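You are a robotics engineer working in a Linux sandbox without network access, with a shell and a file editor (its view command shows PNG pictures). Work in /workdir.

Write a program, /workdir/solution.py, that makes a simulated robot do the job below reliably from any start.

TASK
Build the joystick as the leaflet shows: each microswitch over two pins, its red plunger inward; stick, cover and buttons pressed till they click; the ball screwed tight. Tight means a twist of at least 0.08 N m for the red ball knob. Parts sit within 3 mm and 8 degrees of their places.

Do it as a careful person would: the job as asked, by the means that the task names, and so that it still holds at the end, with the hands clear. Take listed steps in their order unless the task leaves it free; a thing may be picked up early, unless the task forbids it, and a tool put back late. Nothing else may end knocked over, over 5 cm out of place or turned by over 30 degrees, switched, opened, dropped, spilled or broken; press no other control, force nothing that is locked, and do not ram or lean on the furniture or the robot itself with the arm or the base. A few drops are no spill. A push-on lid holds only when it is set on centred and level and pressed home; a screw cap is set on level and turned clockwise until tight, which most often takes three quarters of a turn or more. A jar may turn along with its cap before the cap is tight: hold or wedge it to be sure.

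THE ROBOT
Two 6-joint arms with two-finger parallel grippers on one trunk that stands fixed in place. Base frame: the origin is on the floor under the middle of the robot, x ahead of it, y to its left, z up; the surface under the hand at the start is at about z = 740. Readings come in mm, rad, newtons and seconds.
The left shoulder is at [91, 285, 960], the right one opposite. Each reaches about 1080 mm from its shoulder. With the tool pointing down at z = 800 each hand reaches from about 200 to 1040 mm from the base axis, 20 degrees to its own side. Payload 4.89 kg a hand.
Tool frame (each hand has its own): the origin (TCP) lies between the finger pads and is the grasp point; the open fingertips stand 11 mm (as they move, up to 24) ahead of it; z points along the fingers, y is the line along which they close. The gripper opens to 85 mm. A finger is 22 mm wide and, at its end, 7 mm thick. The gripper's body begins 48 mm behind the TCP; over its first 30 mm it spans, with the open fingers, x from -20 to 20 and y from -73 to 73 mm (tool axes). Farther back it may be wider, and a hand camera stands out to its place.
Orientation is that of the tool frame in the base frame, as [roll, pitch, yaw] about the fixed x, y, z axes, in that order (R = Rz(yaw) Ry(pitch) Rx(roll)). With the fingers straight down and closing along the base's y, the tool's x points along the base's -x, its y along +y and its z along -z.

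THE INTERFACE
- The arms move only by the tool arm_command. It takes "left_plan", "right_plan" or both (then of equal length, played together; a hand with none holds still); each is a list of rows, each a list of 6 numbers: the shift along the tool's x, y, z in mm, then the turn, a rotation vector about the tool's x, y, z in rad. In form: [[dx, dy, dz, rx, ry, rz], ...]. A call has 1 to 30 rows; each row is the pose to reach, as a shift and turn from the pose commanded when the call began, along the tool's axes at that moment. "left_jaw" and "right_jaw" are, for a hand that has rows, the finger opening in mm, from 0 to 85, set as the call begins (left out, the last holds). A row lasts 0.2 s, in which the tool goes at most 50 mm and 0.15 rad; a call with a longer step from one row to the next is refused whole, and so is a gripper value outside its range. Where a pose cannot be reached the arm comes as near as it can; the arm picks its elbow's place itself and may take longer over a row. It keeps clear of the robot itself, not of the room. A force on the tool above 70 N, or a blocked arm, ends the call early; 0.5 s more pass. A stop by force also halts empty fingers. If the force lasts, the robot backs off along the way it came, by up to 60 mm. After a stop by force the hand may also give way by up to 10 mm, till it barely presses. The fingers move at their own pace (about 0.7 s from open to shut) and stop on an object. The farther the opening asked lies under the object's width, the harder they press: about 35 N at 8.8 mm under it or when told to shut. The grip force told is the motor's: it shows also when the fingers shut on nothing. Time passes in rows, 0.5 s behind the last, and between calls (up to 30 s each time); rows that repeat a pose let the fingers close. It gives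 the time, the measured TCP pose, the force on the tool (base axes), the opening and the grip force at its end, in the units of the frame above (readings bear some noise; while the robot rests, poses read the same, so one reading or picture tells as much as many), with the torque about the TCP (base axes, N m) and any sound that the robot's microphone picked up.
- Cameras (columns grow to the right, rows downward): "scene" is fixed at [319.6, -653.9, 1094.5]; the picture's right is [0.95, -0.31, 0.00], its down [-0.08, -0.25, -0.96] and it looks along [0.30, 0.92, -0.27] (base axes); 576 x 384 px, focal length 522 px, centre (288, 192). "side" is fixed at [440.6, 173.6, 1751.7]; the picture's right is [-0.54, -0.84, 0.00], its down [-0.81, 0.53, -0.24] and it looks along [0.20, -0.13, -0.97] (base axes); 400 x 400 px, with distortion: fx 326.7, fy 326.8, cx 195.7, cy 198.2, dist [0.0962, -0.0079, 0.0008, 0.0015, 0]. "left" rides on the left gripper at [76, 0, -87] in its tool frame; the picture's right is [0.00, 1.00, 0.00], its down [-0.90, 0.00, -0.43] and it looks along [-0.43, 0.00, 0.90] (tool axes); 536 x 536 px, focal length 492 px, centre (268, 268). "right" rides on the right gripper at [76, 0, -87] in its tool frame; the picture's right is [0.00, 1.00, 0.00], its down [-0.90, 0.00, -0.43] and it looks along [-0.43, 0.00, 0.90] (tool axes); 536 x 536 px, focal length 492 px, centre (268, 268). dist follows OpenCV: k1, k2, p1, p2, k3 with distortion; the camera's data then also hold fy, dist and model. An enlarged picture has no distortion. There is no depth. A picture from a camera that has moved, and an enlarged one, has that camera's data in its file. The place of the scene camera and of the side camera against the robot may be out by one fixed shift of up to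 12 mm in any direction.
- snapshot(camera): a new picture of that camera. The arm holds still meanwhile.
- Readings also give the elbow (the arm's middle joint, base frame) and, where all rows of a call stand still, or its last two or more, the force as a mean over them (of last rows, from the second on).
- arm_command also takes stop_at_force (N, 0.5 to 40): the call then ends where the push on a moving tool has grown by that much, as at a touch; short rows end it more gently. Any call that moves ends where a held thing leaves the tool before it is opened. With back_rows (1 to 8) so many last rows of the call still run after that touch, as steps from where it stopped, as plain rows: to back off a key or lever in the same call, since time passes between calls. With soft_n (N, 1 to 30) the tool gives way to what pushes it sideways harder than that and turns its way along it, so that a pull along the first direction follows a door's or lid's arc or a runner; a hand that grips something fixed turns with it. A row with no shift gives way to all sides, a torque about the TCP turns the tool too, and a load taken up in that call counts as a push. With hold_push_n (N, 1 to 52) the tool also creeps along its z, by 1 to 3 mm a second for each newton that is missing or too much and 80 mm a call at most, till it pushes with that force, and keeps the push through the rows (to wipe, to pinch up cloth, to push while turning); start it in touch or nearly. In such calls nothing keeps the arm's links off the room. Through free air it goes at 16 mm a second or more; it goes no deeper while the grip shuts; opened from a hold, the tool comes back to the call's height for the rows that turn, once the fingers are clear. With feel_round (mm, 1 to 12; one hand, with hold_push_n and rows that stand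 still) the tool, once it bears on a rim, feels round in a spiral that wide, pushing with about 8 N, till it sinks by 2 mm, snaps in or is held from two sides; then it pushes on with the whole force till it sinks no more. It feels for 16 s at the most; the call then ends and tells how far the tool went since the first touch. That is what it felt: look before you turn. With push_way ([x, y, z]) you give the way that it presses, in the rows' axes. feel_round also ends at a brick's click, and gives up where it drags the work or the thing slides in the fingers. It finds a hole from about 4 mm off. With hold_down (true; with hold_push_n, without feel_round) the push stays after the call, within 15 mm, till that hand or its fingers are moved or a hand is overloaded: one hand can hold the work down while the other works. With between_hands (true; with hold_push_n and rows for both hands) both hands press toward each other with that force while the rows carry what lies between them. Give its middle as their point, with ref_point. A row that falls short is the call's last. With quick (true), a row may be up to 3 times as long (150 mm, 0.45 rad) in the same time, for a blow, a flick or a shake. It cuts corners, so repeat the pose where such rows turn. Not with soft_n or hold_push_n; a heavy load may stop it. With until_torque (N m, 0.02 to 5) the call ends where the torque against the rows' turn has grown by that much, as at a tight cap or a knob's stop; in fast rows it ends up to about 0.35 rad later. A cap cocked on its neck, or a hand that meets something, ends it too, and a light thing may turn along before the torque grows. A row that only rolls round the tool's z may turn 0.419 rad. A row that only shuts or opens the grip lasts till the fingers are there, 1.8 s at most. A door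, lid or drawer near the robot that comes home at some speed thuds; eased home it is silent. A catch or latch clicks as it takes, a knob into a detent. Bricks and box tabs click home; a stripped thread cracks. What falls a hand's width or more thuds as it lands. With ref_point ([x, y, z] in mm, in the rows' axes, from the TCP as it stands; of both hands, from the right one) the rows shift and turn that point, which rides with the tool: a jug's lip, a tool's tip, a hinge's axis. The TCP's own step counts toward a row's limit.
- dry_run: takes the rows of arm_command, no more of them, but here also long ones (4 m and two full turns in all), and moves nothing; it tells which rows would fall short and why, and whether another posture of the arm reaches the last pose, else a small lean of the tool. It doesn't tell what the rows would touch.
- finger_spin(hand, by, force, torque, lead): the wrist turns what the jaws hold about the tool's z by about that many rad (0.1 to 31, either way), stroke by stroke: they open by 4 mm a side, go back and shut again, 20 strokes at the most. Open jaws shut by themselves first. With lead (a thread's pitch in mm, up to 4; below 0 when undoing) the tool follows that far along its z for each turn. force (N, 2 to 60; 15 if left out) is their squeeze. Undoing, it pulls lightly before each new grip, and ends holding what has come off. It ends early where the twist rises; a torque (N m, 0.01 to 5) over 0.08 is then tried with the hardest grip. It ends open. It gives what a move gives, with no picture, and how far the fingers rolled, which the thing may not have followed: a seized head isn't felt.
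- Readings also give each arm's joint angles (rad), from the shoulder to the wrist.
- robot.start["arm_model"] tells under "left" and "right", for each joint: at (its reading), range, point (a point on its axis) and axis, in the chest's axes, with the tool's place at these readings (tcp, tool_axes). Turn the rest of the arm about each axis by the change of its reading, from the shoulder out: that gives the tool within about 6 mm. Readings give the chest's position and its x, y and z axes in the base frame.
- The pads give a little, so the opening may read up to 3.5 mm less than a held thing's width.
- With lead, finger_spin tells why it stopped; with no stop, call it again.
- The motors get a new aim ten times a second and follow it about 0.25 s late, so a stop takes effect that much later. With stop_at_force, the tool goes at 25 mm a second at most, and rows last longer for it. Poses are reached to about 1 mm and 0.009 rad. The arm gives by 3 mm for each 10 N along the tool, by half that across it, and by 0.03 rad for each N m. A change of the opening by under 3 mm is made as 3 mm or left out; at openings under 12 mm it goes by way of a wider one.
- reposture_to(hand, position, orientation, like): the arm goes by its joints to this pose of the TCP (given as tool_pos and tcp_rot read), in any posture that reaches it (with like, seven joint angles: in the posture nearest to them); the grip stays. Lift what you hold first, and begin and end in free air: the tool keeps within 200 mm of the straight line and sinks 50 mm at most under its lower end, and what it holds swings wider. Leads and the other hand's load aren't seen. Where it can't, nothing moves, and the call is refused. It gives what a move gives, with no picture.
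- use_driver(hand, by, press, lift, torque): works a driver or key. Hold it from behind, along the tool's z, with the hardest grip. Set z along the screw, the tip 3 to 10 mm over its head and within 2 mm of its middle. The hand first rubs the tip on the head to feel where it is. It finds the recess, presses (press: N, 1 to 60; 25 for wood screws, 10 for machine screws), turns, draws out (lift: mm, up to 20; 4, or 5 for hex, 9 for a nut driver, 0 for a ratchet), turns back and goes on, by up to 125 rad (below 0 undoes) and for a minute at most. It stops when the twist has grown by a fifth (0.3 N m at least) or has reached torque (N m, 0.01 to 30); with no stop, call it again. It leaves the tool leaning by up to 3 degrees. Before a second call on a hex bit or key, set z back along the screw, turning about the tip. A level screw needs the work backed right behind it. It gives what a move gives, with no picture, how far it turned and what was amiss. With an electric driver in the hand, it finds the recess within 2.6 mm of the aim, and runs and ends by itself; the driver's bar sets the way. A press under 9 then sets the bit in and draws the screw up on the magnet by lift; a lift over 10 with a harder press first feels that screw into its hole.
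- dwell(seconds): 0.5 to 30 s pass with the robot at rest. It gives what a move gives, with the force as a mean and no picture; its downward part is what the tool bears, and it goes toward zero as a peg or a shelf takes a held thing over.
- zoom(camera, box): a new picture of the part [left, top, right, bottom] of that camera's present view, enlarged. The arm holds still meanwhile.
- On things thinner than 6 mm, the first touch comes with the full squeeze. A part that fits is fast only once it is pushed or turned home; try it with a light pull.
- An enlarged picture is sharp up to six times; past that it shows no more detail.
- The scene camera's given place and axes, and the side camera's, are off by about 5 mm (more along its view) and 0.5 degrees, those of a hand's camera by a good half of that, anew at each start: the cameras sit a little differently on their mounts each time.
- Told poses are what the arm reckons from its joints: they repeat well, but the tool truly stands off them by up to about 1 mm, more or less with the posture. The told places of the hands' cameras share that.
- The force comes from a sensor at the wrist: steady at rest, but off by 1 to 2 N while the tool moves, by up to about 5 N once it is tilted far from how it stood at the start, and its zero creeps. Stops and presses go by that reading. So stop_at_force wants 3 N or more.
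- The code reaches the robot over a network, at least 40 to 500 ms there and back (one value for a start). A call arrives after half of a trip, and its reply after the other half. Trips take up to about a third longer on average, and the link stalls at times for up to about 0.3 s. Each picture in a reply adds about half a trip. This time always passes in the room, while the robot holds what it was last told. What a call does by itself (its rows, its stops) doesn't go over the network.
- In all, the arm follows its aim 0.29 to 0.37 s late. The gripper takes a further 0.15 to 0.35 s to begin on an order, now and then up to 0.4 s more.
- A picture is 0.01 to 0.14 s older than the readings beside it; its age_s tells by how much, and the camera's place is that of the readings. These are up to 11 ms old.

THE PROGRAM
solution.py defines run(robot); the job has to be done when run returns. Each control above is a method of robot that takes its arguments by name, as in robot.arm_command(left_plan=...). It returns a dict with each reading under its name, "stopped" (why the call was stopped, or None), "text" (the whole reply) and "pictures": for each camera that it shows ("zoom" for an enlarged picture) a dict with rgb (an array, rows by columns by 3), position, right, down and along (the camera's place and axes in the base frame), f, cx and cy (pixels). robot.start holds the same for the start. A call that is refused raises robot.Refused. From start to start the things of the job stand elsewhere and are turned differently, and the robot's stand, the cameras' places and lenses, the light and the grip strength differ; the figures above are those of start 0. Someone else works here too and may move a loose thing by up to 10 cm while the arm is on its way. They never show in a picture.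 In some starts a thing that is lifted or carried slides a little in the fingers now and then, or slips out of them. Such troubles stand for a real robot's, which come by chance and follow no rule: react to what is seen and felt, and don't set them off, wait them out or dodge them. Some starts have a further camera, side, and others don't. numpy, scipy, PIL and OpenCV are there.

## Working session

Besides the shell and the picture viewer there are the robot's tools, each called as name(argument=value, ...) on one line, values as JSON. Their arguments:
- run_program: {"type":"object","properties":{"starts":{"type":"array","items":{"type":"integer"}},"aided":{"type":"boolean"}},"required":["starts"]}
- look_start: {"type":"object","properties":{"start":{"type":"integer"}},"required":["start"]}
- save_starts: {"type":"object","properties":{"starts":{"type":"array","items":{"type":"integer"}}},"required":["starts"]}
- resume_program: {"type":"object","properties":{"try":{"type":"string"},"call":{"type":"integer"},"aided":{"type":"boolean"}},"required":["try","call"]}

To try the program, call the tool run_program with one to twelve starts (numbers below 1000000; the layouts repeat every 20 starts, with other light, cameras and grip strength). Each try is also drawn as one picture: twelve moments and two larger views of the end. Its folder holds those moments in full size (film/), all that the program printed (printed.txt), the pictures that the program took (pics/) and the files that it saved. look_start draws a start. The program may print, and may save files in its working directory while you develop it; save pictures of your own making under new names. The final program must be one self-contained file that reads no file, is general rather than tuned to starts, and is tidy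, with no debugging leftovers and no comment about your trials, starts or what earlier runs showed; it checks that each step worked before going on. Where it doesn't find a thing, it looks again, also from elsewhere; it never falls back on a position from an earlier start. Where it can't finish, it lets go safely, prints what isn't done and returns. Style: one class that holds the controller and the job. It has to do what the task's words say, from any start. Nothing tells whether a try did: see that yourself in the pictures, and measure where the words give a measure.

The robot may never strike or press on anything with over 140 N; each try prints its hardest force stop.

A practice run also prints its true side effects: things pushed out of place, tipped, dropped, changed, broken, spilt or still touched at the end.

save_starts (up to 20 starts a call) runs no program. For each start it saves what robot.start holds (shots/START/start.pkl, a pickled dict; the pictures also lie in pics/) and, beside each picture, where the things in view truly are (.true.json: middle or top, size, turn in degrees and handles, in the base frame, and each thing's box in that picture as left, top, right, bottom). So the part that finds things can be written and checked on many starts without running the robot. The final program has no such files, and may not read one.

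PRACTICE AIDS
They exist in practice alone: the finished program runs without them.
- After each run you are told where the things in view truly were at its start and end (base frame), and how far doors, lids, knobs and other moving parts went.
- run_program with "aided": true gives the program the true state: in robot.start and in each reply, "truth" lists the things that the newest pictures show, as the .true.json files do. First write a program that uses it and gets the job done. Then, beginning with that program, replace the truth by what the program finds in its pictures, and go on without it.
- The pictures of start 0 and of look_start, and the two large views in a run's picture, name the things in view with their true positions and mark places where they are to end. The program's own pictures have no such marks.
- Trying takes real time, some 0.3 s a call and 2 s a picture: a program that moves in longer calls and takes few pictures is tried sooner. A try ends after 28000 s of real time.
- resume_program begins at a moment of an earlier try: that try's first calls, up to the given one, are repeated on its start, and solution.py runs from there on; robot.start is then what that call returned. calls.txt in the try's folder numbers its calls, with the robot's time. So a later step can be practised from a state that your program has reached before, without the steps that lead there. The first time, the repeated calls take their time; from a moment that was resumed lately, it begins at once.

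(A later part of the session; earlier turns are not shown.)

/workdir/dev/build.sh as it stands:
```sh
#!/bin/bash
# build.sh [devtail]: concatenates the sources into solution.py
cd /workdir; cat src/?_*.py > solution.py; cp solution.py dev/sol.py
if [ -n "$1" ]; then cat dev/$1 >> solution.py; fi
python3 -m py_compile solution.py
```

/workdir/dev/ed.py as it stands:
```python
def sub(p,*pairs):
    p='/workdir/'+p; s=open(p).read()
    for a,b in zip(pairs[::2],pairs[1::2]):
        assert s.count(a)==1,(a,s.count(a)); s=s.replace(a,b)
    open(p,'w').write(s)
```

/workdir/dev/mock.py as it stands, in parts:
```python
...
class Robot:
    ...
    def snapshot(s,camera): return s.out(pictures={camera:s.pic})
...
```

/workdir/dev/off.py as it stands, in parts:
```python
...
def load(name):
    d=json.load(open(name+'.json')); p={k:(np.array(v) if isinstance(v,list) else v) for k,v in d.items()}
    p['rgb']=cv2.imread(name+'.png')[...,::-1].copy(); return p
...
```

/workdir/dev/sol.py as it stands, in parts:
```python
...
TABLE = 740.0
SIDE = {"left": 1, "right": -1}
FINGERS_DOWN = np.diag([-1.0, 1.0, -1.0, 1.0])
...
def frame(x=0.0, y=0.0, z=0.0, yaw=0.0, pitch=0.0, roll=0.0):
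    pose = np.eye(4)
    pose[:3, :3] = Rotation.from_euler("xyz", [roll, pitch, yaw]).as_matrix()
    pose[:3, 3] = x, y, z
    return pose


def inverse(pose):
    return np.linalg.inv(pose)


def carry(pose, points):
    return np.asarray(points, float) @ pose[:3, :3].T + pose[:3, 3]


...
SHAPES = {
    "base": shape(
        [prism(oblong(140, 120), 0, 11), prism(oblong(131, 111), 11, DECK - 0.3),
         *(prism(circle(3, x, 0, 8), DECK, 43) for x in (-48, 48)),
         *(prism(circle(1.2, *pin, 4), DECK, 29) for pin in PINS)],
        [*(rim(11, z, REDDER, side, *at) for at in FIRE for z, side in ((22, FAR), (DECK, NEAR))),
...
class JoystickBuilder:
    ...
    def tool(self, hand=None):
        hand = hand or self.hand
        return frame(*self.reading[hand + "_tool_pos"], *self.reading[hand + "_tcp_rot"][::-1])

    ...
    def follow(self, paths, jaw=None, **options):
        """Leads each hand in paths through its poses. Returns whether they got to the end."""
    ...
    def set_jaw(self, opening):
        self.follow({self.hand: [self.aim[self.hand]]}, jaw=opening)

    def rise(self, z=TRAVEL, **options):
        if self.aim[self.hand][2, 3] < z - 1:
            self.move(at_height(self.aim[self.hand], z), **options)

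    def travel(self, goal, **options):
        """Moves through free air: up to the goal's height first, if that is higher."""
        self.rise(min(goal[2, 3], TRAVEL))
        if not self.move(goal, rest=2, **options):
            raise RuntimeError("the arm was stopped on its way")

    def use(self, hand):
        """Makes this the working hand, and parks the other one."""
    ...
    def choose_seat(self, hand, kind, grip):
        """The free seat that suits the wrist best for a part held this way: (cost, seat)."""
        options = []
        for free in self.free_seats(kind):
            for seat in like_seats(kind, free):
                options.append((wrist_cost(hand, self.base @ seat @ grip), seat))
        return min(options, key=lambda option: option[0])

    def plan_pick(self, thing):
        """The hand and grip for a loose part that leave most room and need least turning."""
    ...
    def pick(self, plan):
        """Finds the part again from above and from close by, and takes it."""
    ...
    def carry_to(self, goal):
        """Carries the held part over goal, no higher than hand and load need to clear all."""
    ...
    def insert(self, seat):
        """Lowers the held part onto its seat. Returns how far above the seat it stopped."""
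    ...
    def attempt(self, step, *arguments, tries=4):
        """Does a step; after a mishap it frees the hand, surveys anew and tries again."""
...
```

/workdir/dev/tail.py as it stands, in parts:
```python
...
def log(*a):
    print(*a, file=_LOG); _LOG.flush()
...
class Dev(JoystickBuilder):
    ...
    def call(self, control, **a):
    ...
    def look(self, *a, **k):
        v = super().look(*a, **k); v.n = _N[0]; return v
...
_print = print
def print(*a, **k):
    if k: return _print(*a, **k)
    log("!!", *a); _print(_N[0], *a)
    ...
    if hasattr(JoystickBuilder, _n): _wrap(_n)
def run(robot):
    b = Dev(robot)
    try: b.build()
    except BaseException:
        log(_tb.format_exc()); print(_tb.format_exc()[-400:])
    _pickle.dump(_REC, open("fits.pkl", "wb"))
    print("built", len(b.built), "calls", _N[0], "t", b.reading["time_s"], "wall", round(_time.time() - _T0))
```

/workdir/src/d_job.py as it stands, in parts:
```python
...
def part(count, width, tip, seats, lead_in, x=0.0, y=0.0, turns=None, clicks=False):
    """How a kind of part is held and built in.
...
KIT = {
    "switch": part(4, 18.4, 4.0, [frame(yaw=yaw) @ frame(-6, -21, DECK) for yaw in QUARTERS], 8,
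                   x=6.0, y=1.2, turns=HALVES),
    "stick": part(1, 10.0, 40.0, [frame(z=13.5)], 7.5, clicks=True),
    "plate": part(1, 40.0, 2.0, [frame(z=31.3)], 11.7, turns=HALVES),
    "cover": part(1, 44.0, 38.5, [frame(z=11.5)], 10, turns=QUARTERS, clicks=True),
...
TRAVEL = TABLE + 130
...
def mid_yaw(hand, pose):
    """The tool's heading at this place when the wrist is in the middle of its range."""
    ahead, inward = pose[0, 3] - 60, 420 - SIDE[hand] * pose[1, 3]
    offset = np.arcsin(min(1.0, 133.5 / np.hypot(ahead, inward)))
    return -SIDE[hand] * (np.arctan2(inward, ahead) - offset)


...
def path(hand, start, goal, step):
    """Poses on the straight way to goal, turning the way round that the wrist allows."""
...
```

View /tmp/m.png

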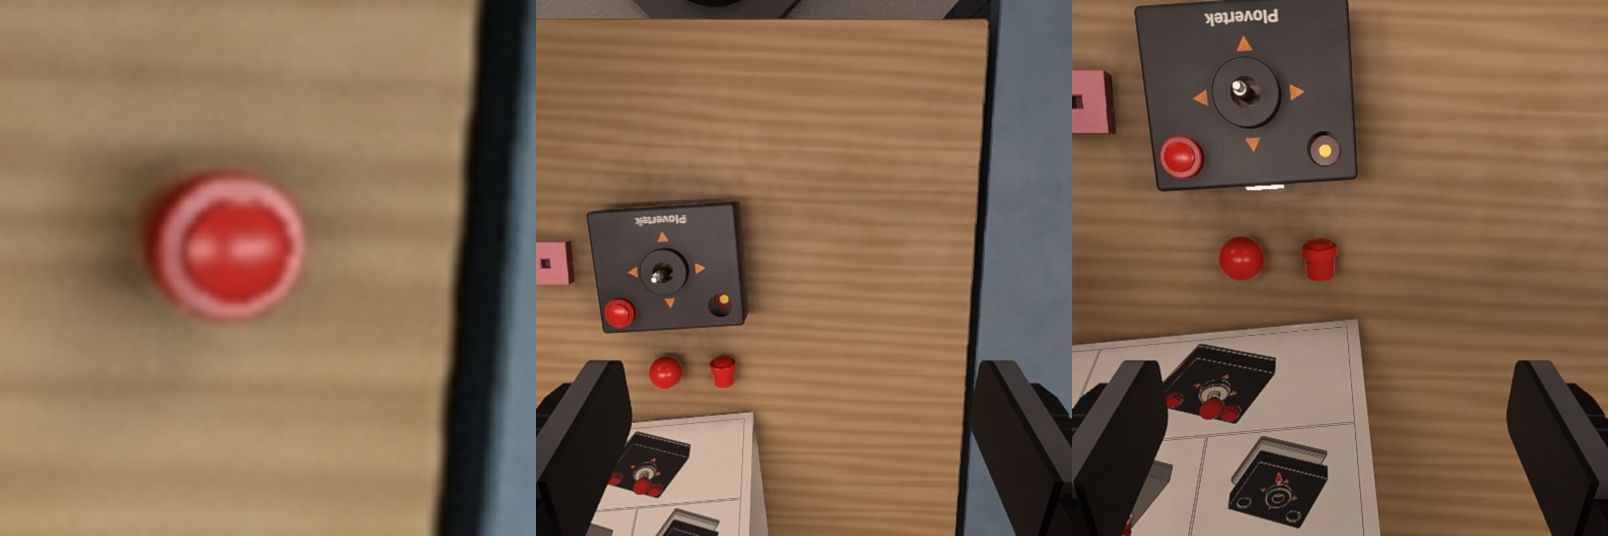

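```bash
cd /workdir; python3 - <<'E'
import json,glob
f=sorted(glob.glob('shots/0/pics/*side*.true.json')+glob.glob('shots/0/*/*right*.true.json'))
d=json.load(open(f[0])); 
d=d if isinstance(d,list) else d.get('things',d)
for t in d:
    if any(k in t['name'] for k in ('leaflet','ball','stick','microsw')): print(t)
import pickle
for s in range(20):
    L=set()
    for f in glob.glob(f'shots/{s}/pics/*.true.json'):
        d=json.load(open(f)); d=d if isinstance(d,list) else d.get('things',d)
        for t in d:
            if 'leaflet' in t['name'] or t['name']=='joystick base': L.add((t['name'][9:13],tuple(t['centre'][:2]),t['yaw']))
    print(s,sorted(L),end='; ')
E
grep -A22 "put_down" runs/012_start17/log.txt | cut -c1-170 | head -24; cat dev/off.py
```

```text
{'name': 'joystick base', 'centre': [644.0, 113.0, 761.0], 'size': [140.0, 124.0, 43.0], 'yaw': -102.0, 'tilt': 0, 'foot_top_z': [740.0, 783.0], 'box': [445, 165, 536, 306]}
{'name': 'microswitch', 'centre': [784.0, -30.0, 745.0], 'size': [35.0, 19.0, 10.0], 'yaw': 39.0, 'tilt': 0, 'foot_top_z': [740.0, 750.0], 'box': [357, 353, 386, 383]}
{'name': 'microswitch', 'centre': [518.0, 142.0, 745.0], 'size': [35.0, 19.0, 10.0], 'yaw': 70.0, 'tilt': 0, 'foot_top_z': [740.0, 750.0]}
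{'name': 'microswitch', 'centre': [552.0, -108.0, 745.0], 'size': [35.0, 19.0, 10.0], 'yaw': 148.0, 'tilt': 0, 'foot_top_z': [740.0, 750.0], 'box': [291, 122, 326, 165]}
{'name': 'microswitch', 'centre': [553.0, -3.0, 745.0], 'size': [35.0, 19.0, 10.0], 'yaw': -86.0, 'tilt': 0, 'foot_top_z': [740.0, 750.0], 'box': [406, 133, 451, 158]}
{'name': 'steel stick', 'centre': [774.0, -141.0, 778.0], 'size': [20.0, 20.0, 76.0], 'yaw': -81.0, 'tilt': 0, 'foot_top_z': [740.0, 816.0], 'box': [255, 352, 277, 406]}
{'name': 'joystick cover', 'centre': [586.0, 326.0, 764.0], 'size': [140.0, 120.0, 48.0], 'yaw': 26.0, 'tilt': 0, 'foot_top_z': [740.0, 788.0]}
{'name': 'red ball knob', 'centre': [642.0, -126.0, 758.0], 'size': [35.0, 33.0, 36.0], 'yaw': -26.0, 'tilt': 0, 'foot_top_z': [740.0, 776.0], 'box': [264, 228, 302, 267]}
{'name': 'pink stick holder', 'centre': [663.0, -14.0, 747.0], 'size': [44.0, 44.0, 14.0], 'yaw': -90.0, 'tilt': 0, 'foot_top_z': [740.0, 754.0], 'box': [373, 239, 429, 287]}
0 [('base', (644.0, 113.0), -102.0)]; 1 [('base', (543.0, -42.0), -86.0), ('leaf', (855.0, -40.0), -96.0)]; 2 [('base', (538.0, 21.0), -171.0)]; 3 [('base', (570.0, 94.0), -88.0)]; 4 [('base', (504.0, 52.0), 96.0)]; 5 [('base', (653.0, 65.0), -85.0)]; 6 [('base', (640.0, -6.0), 89.0), ('leaf', (912.0, -149.0), -84.0)]; 7 [('base', (610.0, 110.0), -90.0)]; 8 [('base', (615.0, 70.0), -86.0)]; 9 [('base', (537.0, 70.0), -90.0)]; 10 [('base', (617.0, 14.0), -90.0), ('leaf', (888.0, -37.0), -85.0)]; 11 [('base', (703.0, -22.0), -75.0)]; 12 [('base', (581.0, 95.0), -12.0)]; 13 [('base', (491.0, -124.0), 98.0)]; 14 [('base', (583.0, -86.0), -88.0)]; 15 [('base', (650.0, -46.0), -89.0)]; 16 [('base', (725.0, -1.0), -177.0)]; 17 [('base', (632.0, -69.0), -100.0)]; 18 [('base', (531.0, 65.0), -91.0)];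 19 [('base', (700.0, -29.0), 146.0)]; -- put_down [] wall 133
88 t154 r arm 3  pos [585.2, -335.2, 850.1] y5 err [0.6, 0.6, -0.3] F [-0.6, 0.0, -0.5] Tz -0.02 gap 10.1  
89 t157 r arm 10  pos [473.4, -74.9, 850.3] y5 err [-0.3, -0.0, -0.1] F [-0.5, -0.1, -0.5] Tz -0.02 gap 10.1  
   fit 90 stick 1 held [-0.20 0.30 0.33 | 0.008 0.000 0.005] sup 0.89
91 t158 r arm 2  pos [473.6, -75.1, 850.3] y5 err [0.1, 0.3, -0.1] F [-0.5, -0.1, -0.7] Tz -0.02 gap 10.1  
92 t161 r arm 11 {'stop_at_force': 6.0} pos [473.7, -75.1, 808.9] y5 err [0.2, 0.3, -0.0] F [-0.5, 0.0, -0.5] Tz 0.01 gap 10.1  
93 t163 r arm 7 {'stop_at_force': 3.0} pos [473.9, -74.8, 804.5] y5 err [0.4, 0.6, 1.6] F [-0.4, 0.3, 0.4] Tz 0.01 gap 10.1 stopped in row 7 (right hand): TOUCH 
94 t165 r arm 1 {'right_jaw': 18.0} pos [473.9, -74.8, 804.5] y5 err [0.4, 0.6, 0.0] F [-0.6, 0.2, 0.2] Tz 0.0 gap 18.8  
95 t167 r arm 8  pos [473.7, -74.8, 850.1] y5 err [0.2, 0.6, 0.1] F [-0.4, 0.1, -0.1] Tz 0.01 gap 18.8  
96 t168 r arm 1  pos [473.4, -74.8, 869.9] y5 err [-0.1, 0.6, -0.1] F [-0.5, 0.1, -0.4] Tz -0.01 gap 18.8  
97 t170 r arm 8 {'right_jaw': 50.0} pos [573.5, -277.3, 870.2] y7 err [0.1, 0.2, 0.2] F [-0.5, 0.2, 0.1] Tz 0.0 gap 49.6  
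   fit 98 switch 1  [0.80 0.22 -0.11 | 0.000 -0.000 -0.024] sup 0.95
99 t172 r arm 1 {'right_jaw': 30.4} pos [576.7, -276.9, 870.4] y6 err [0.1, -0.2, 0.4] F [-0.6, 0.0, 0.0] Tz -0.01 gap 30.8  
100 t174 r arm 6  pos [576.2, -276.5, 783.2] y6 err [-0.4, 0.2, 0.3] F [-0.3, 0.2, 0.2] Tz 0.0 gap 30.8  
   fit 101 switch 1  [0.23 -0.06 -0.09 | 0.000 0.000 0.001] sup 0.96
102 t176 r arm 5 {'stop_at_force': 6.0} pos [576.1, -276.5, 768.9] y6 err [-0.5, 0.2, 0.3] F [-0.6, 0.0, -0.2] Tz 0.01 gap 30.8  
103 t177 r arm 1 {'right_jaw': 8.399999999999999} pos [576.1, -276.5, 769.0] y6 err [-0.5, 0.2, 0.4] F [-0.7, 0.2, 0.4] Tz 0.01 gap 18.5  
104 t179 r arm 3  pos [576.6, -276.8, 822.3] y6 err [0.0, -0.1, 0.0] F [-0.2, 0.2, -0.2] Tz 0.01 gap 18.5  
105 t183 r arm 16  pos [649.8, -73.1, 822.5] y-100 err [-0.1, 0.4, 0.2] F [-0.4, -0.1, -0.1] Tz -0.01 gap 18.5  
   fit 107 switch 1 held [0.08 0.22 -0.01 | -0.003 -0.001 0.006] sup 1.00
   fit 106 base 4  [-0.43 0.27 0.21 | -0.000 -0.000 0.002] sup 0.68
-- insert [] wall 155
108 t184 r arm 2  pos [649.9, -73.1, 822.5] y-100 err [-0.2, 0.0, 0.2] F [-0.6, -0.2, 0.1] Tz -0.01 gap 18.5  
import json,pickle,numpy as np,cv2,time,glob
import sol
from sol import *
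NOM=np.eye(4); NOM[:3,:3]=np.c_[[0,1,0],[-.9031,0,-.4294],[-.4294,0,.9031]]; NOM[:3,3]=[76.3,0,-87]
def told(pic):
    T=np.eye(4); T[:3,:3]=np.c_[pic['right'],pic['down'],pic['along']]; T[:3,3]=pic['position']; return T
def toolof(r,h): return frame(*r[h+'_tool_pos'],*r[h+'_tcp_rot'][::-1])
def load(name):
    d=json.load(open(name+'.json')); p={k:(np.array(v) if isinstance(v,list) else v) for k,v in d.items()}
    p['rgb']=cv2.imread(name+'.png')[...,::-1].copy(); return p
def viewof(pic,r,h,e=np.zeros(6),wood=None):
    tool=toolof(r,h); return make_view(pic,tool,inverse(tool)@told(pic)@from_steps(e),r[h+'_finger_gap'],wood if wood is not None else wood_colour(pic['rgb']))
def draw(view,parts,held=False,others=(),im=None,col=(0,255,0)):
    if im is None:
        im=(255*(view.rgb[...,::-1]/255.)**.6).astype(np.uint8).copy()
        cs,_=cv2.findContours(view.hidden,cv2.RETR_LIST,cv2.CHAIN_APPROX_NONE); cv2.drawContours(im,cs,-1,(255,128,0),1)
    if parts:
        P,T,C=visible_edges(view,parts,others,held)
        if len(P):
            u,n=outward(view,P,T); sc=view.f/np.linalg.norm(P.mean(0)-view.camera[:3,3]); tol=max(1,.2*sc); off=edge_offsets(view,u,n,C,1.5*tol)
            for q,o in zip(u,off): cv2.circle(im,(int(q[0]*16),int(q[1]*16)),14,col if abs(o)<tol else (0,0,255),-1,cv2.LINE_AA,4)
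    return im
def sheet(ims,out,cols=4,scale=1):
    ims=list(ims)
    while len(ims)%cols: ims.append(ims[0]*0)
    a=np.vstack([np.hstack(ims[i:i+cols]) for i in range(0,len(ims),cols)])
    cv2.imwrite(out,cv2.resize(a,None,fx=scale,fy=scale,interpolation=cv2.INTER_AREA))
NAMES={'joystick base':'base','microswitch':'switch','yellow gate plate':'plate','white dust washer':'washer','steel stick':'stick','joystick cover':'cover','red fire button':'button','red ball knob':'ball','pink stick holder':'holder','black memory pack':'pack'}
def truth(s):
    T={}
    for f in glob.glob(f'/workdir/shots/{s%20}/pics/*.true.json'):
        for t in json.load(open(f))['things']:
            if t['name'] in NAMES:
                k=NAMES[t['name']]; P=frame(*t['centre'][:2],740,np.radians(t['yaw']))@{'switch':frame(3.5,-1.2),'base':frame(0,-2)}.get(k,np.eye(4))
                T[(k,tuple(t['centre']))]=(k,P)
    return list(T.values())
```

View /workdir/runs/012_start28/film/08_246s.png

```text
The path /workdir/runs/012_start28/film/08_246s.png does not exist. Please provide a valid path.
```

```bash
cd /workdir; python3 - <<'E'
import sys; sys.path.insert(0,'dev')
from ed import sub
sub('src/d_job.py','"switch": part(4, 18.4, 4.0,','"switch": part(4, 18.4, 1.8,')
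t=open('dev/tail.py').read()
t=t[:t.index('def run(robot):')]+'''
_NAMES={'microswitch':'switch','yellow gate plate':'plate','white dust washer':'washer','steel stick':'stick','joystick cover':'cover','red fire button':'button','red ball knob':'ball'}
def _truth(b):
    T=[]
    for cam in ("scene",):
        T+= b.robot.snapshot(camera=cam).get("truth") or []
    return T
def _keep(v, b): return dict(n=v.n, tool=v.tool, camera=v.camera, f=v.f, centre=v.centre, gap=v.gap, wood=v.wood)
def run(robot):
    b = Dev(robot); rng = np.random.default_rng(int(abs(robot.start["left_tool_pos"][0] * 10 + robot.start["right_tool_pos"][1] * 10))); D = []
    order = [k for k in KIT for _ in KIT[k].seats]
    stage = int(rng.choice([0, 1, 2, 3, 3, 4, 5, 6, 7, 7, 8, 9]))
    try:
        for hand in SIDE: b.attempt(b.calibrate, hand)
        for kind in order[:stage]: b.attempt(b.build_in, kind)
        todo = list(order[stage:]); over = True
        dropped = []
        for kind in todo:
            try:
                plans = [b.plan_pick(t) for t in b.loose if t.kind == kind and not any(t is d for d in dropped)]
                if not plans: continue
                plan = min(plans, key=lambda p: p.cost)
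                if plan.room < 2.5: continue
                before = [t["centre"] for t in _truth(b) if _NAMES.get(t["name"]) == kind]
                home = plan.thing.pose[:2, 3].copy()
                b.pick(plan)
                _, seat = b.choose_seat(b.hand, kind, inverse(b.held.pose))
                goal = b.base @ seat @ inverse(b.held.pose)
                start = b.tool(); d = np.linalg.norm((goal - start)[:2, 3])
                short = rng.uniform(5, 60) if over else rng.uniform(110, max(111, d))
                over = over and kind in ("switch", "button") and rng.random() < 0.5
                mid = goal.copy(); mid[:2, 3] = goal[:2, 3] + (start - goal)[:2, 3] * min(1, short / d)
                low = b.base @ seat
                b.carry_to(mid)
                need = {"stick": 0, "ball": 100, "washer": 100, "button": 68, "cover": 100, "plate": 100}.get(kind, 53)
                b.rise(TABLE + need + b.held.pose[2, 3]); mid = b.aim[b.hand]
                far = mid.copy(); far[:2, 3] += (goal - start)[:2, 3] / d * 45
                b.follow({b.hand: [far] * 3}, jaw=KIT[kind].width + 14); b.held = None
                b.rise(TRAVEL + 40, jaw=85); b.call("dwell", seconds=2.0)
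                at = mid[:2, 3]
                views = []
                for x, y, dist in [(620, 200, 520)]:
                    pose = frame(pitch=0.26) @ FINGERS_DOWN
                    eye = carry(pose @ b.mount[b.hand], [0, 0, dist])
                    b.travel(frame(*([x, SIDE[b.hand] * y, TABLE] - eye)) @ pose)
                    wide = b.look()
                T = [t for t in _truth(b) + (b.reading.get("truth") or []) if _NAMES.get(t["name"]) == kind]
                new = [t for t in T if all(np.hypot(*(np.array(t["centre"][:2]) - c[:2])) > 3 for c in before)
                       and all(np.hypot(*(np.array(t["centre"][:2]) - (b.base @ s)[:2, 3])) > 5 or t["tilt"] > 3 for k, s in b.built if k == kind)]
                if not new:
                    log("LOST", kind, at); _print("lost", kind); continue
                t = new[0]; c = np.array(t["centre"])
                log("DROP", kind, at, "base", b.base[:2, 3], t)
                _print(kind, "moved", round(np.hypot(*(c[:2] - at))), "z", c[2] - TABLE, "tilt", t["tilt"], "dbase", round(np.hypot(*(c[:2] - b.base[:2, 3]))))
                if 330 < c[0] < b.base[0, 3] + 200 and abs(c[1]) < 480 and c[2] > TABLE:
                    point = frame(*(c[:2] + rng.normal(size=2) * 5), TABLE + 150)
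                    b.use("left" if c[1] > 0 else "right")
                    for turn in (-1.5, 0.0, 1.5):
                        b.travel(point @ frame(yaw=mid_yaw(b.hand, point) + turn) @ frame(40) @ FINGERS_DOWN @ frame(0), jaw=85) if False else b.travel(point @ frame(yaw=mid_yaw(b.hand, point) + turn) @ FINGERS_DOWN @ frame(40), jaw=85)
                        views.append(_keep(b.look([*point[:2, 3], TABLE + 15], 2 * max(SHAPES[kind].radius, SHAPES[kind].height / 2) + 70), b))
                D.append(dict(kind=kind, truth=t, at=at, views=views, wide=_keep(wide, b), base=b.base, built=list(b.built), loose=[(x.kind, x.pose) for x in b.loose], all=b.reading.get("truth")))
            except RuntimeError as e:
                print(e)
                if b.held: b.set_jaw(85); b.held = None
                b.rise()
    except BaseException:
        log(_tb.format_exc()); print(_tb.format_exc()[-400:])
    _pickle.dump(_REC, open("fits.pkl", "wb")); _pickle.dump(D, open("drops.pkl", "wb"))
    print("stage", stage, "calls", _N[0])
'''
t=t.replace('b.travel(point @ frame(yaw=mid_yaw(b.hand, point) + turn) @ frame(40) @ FINGERS_DOWN @ frame(0), jaw=85) if False else ','')
open('dev/tail_drop.py','w').write(t)
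E
dev/build.sh tail_drop.py
```

```text
(no output)
```

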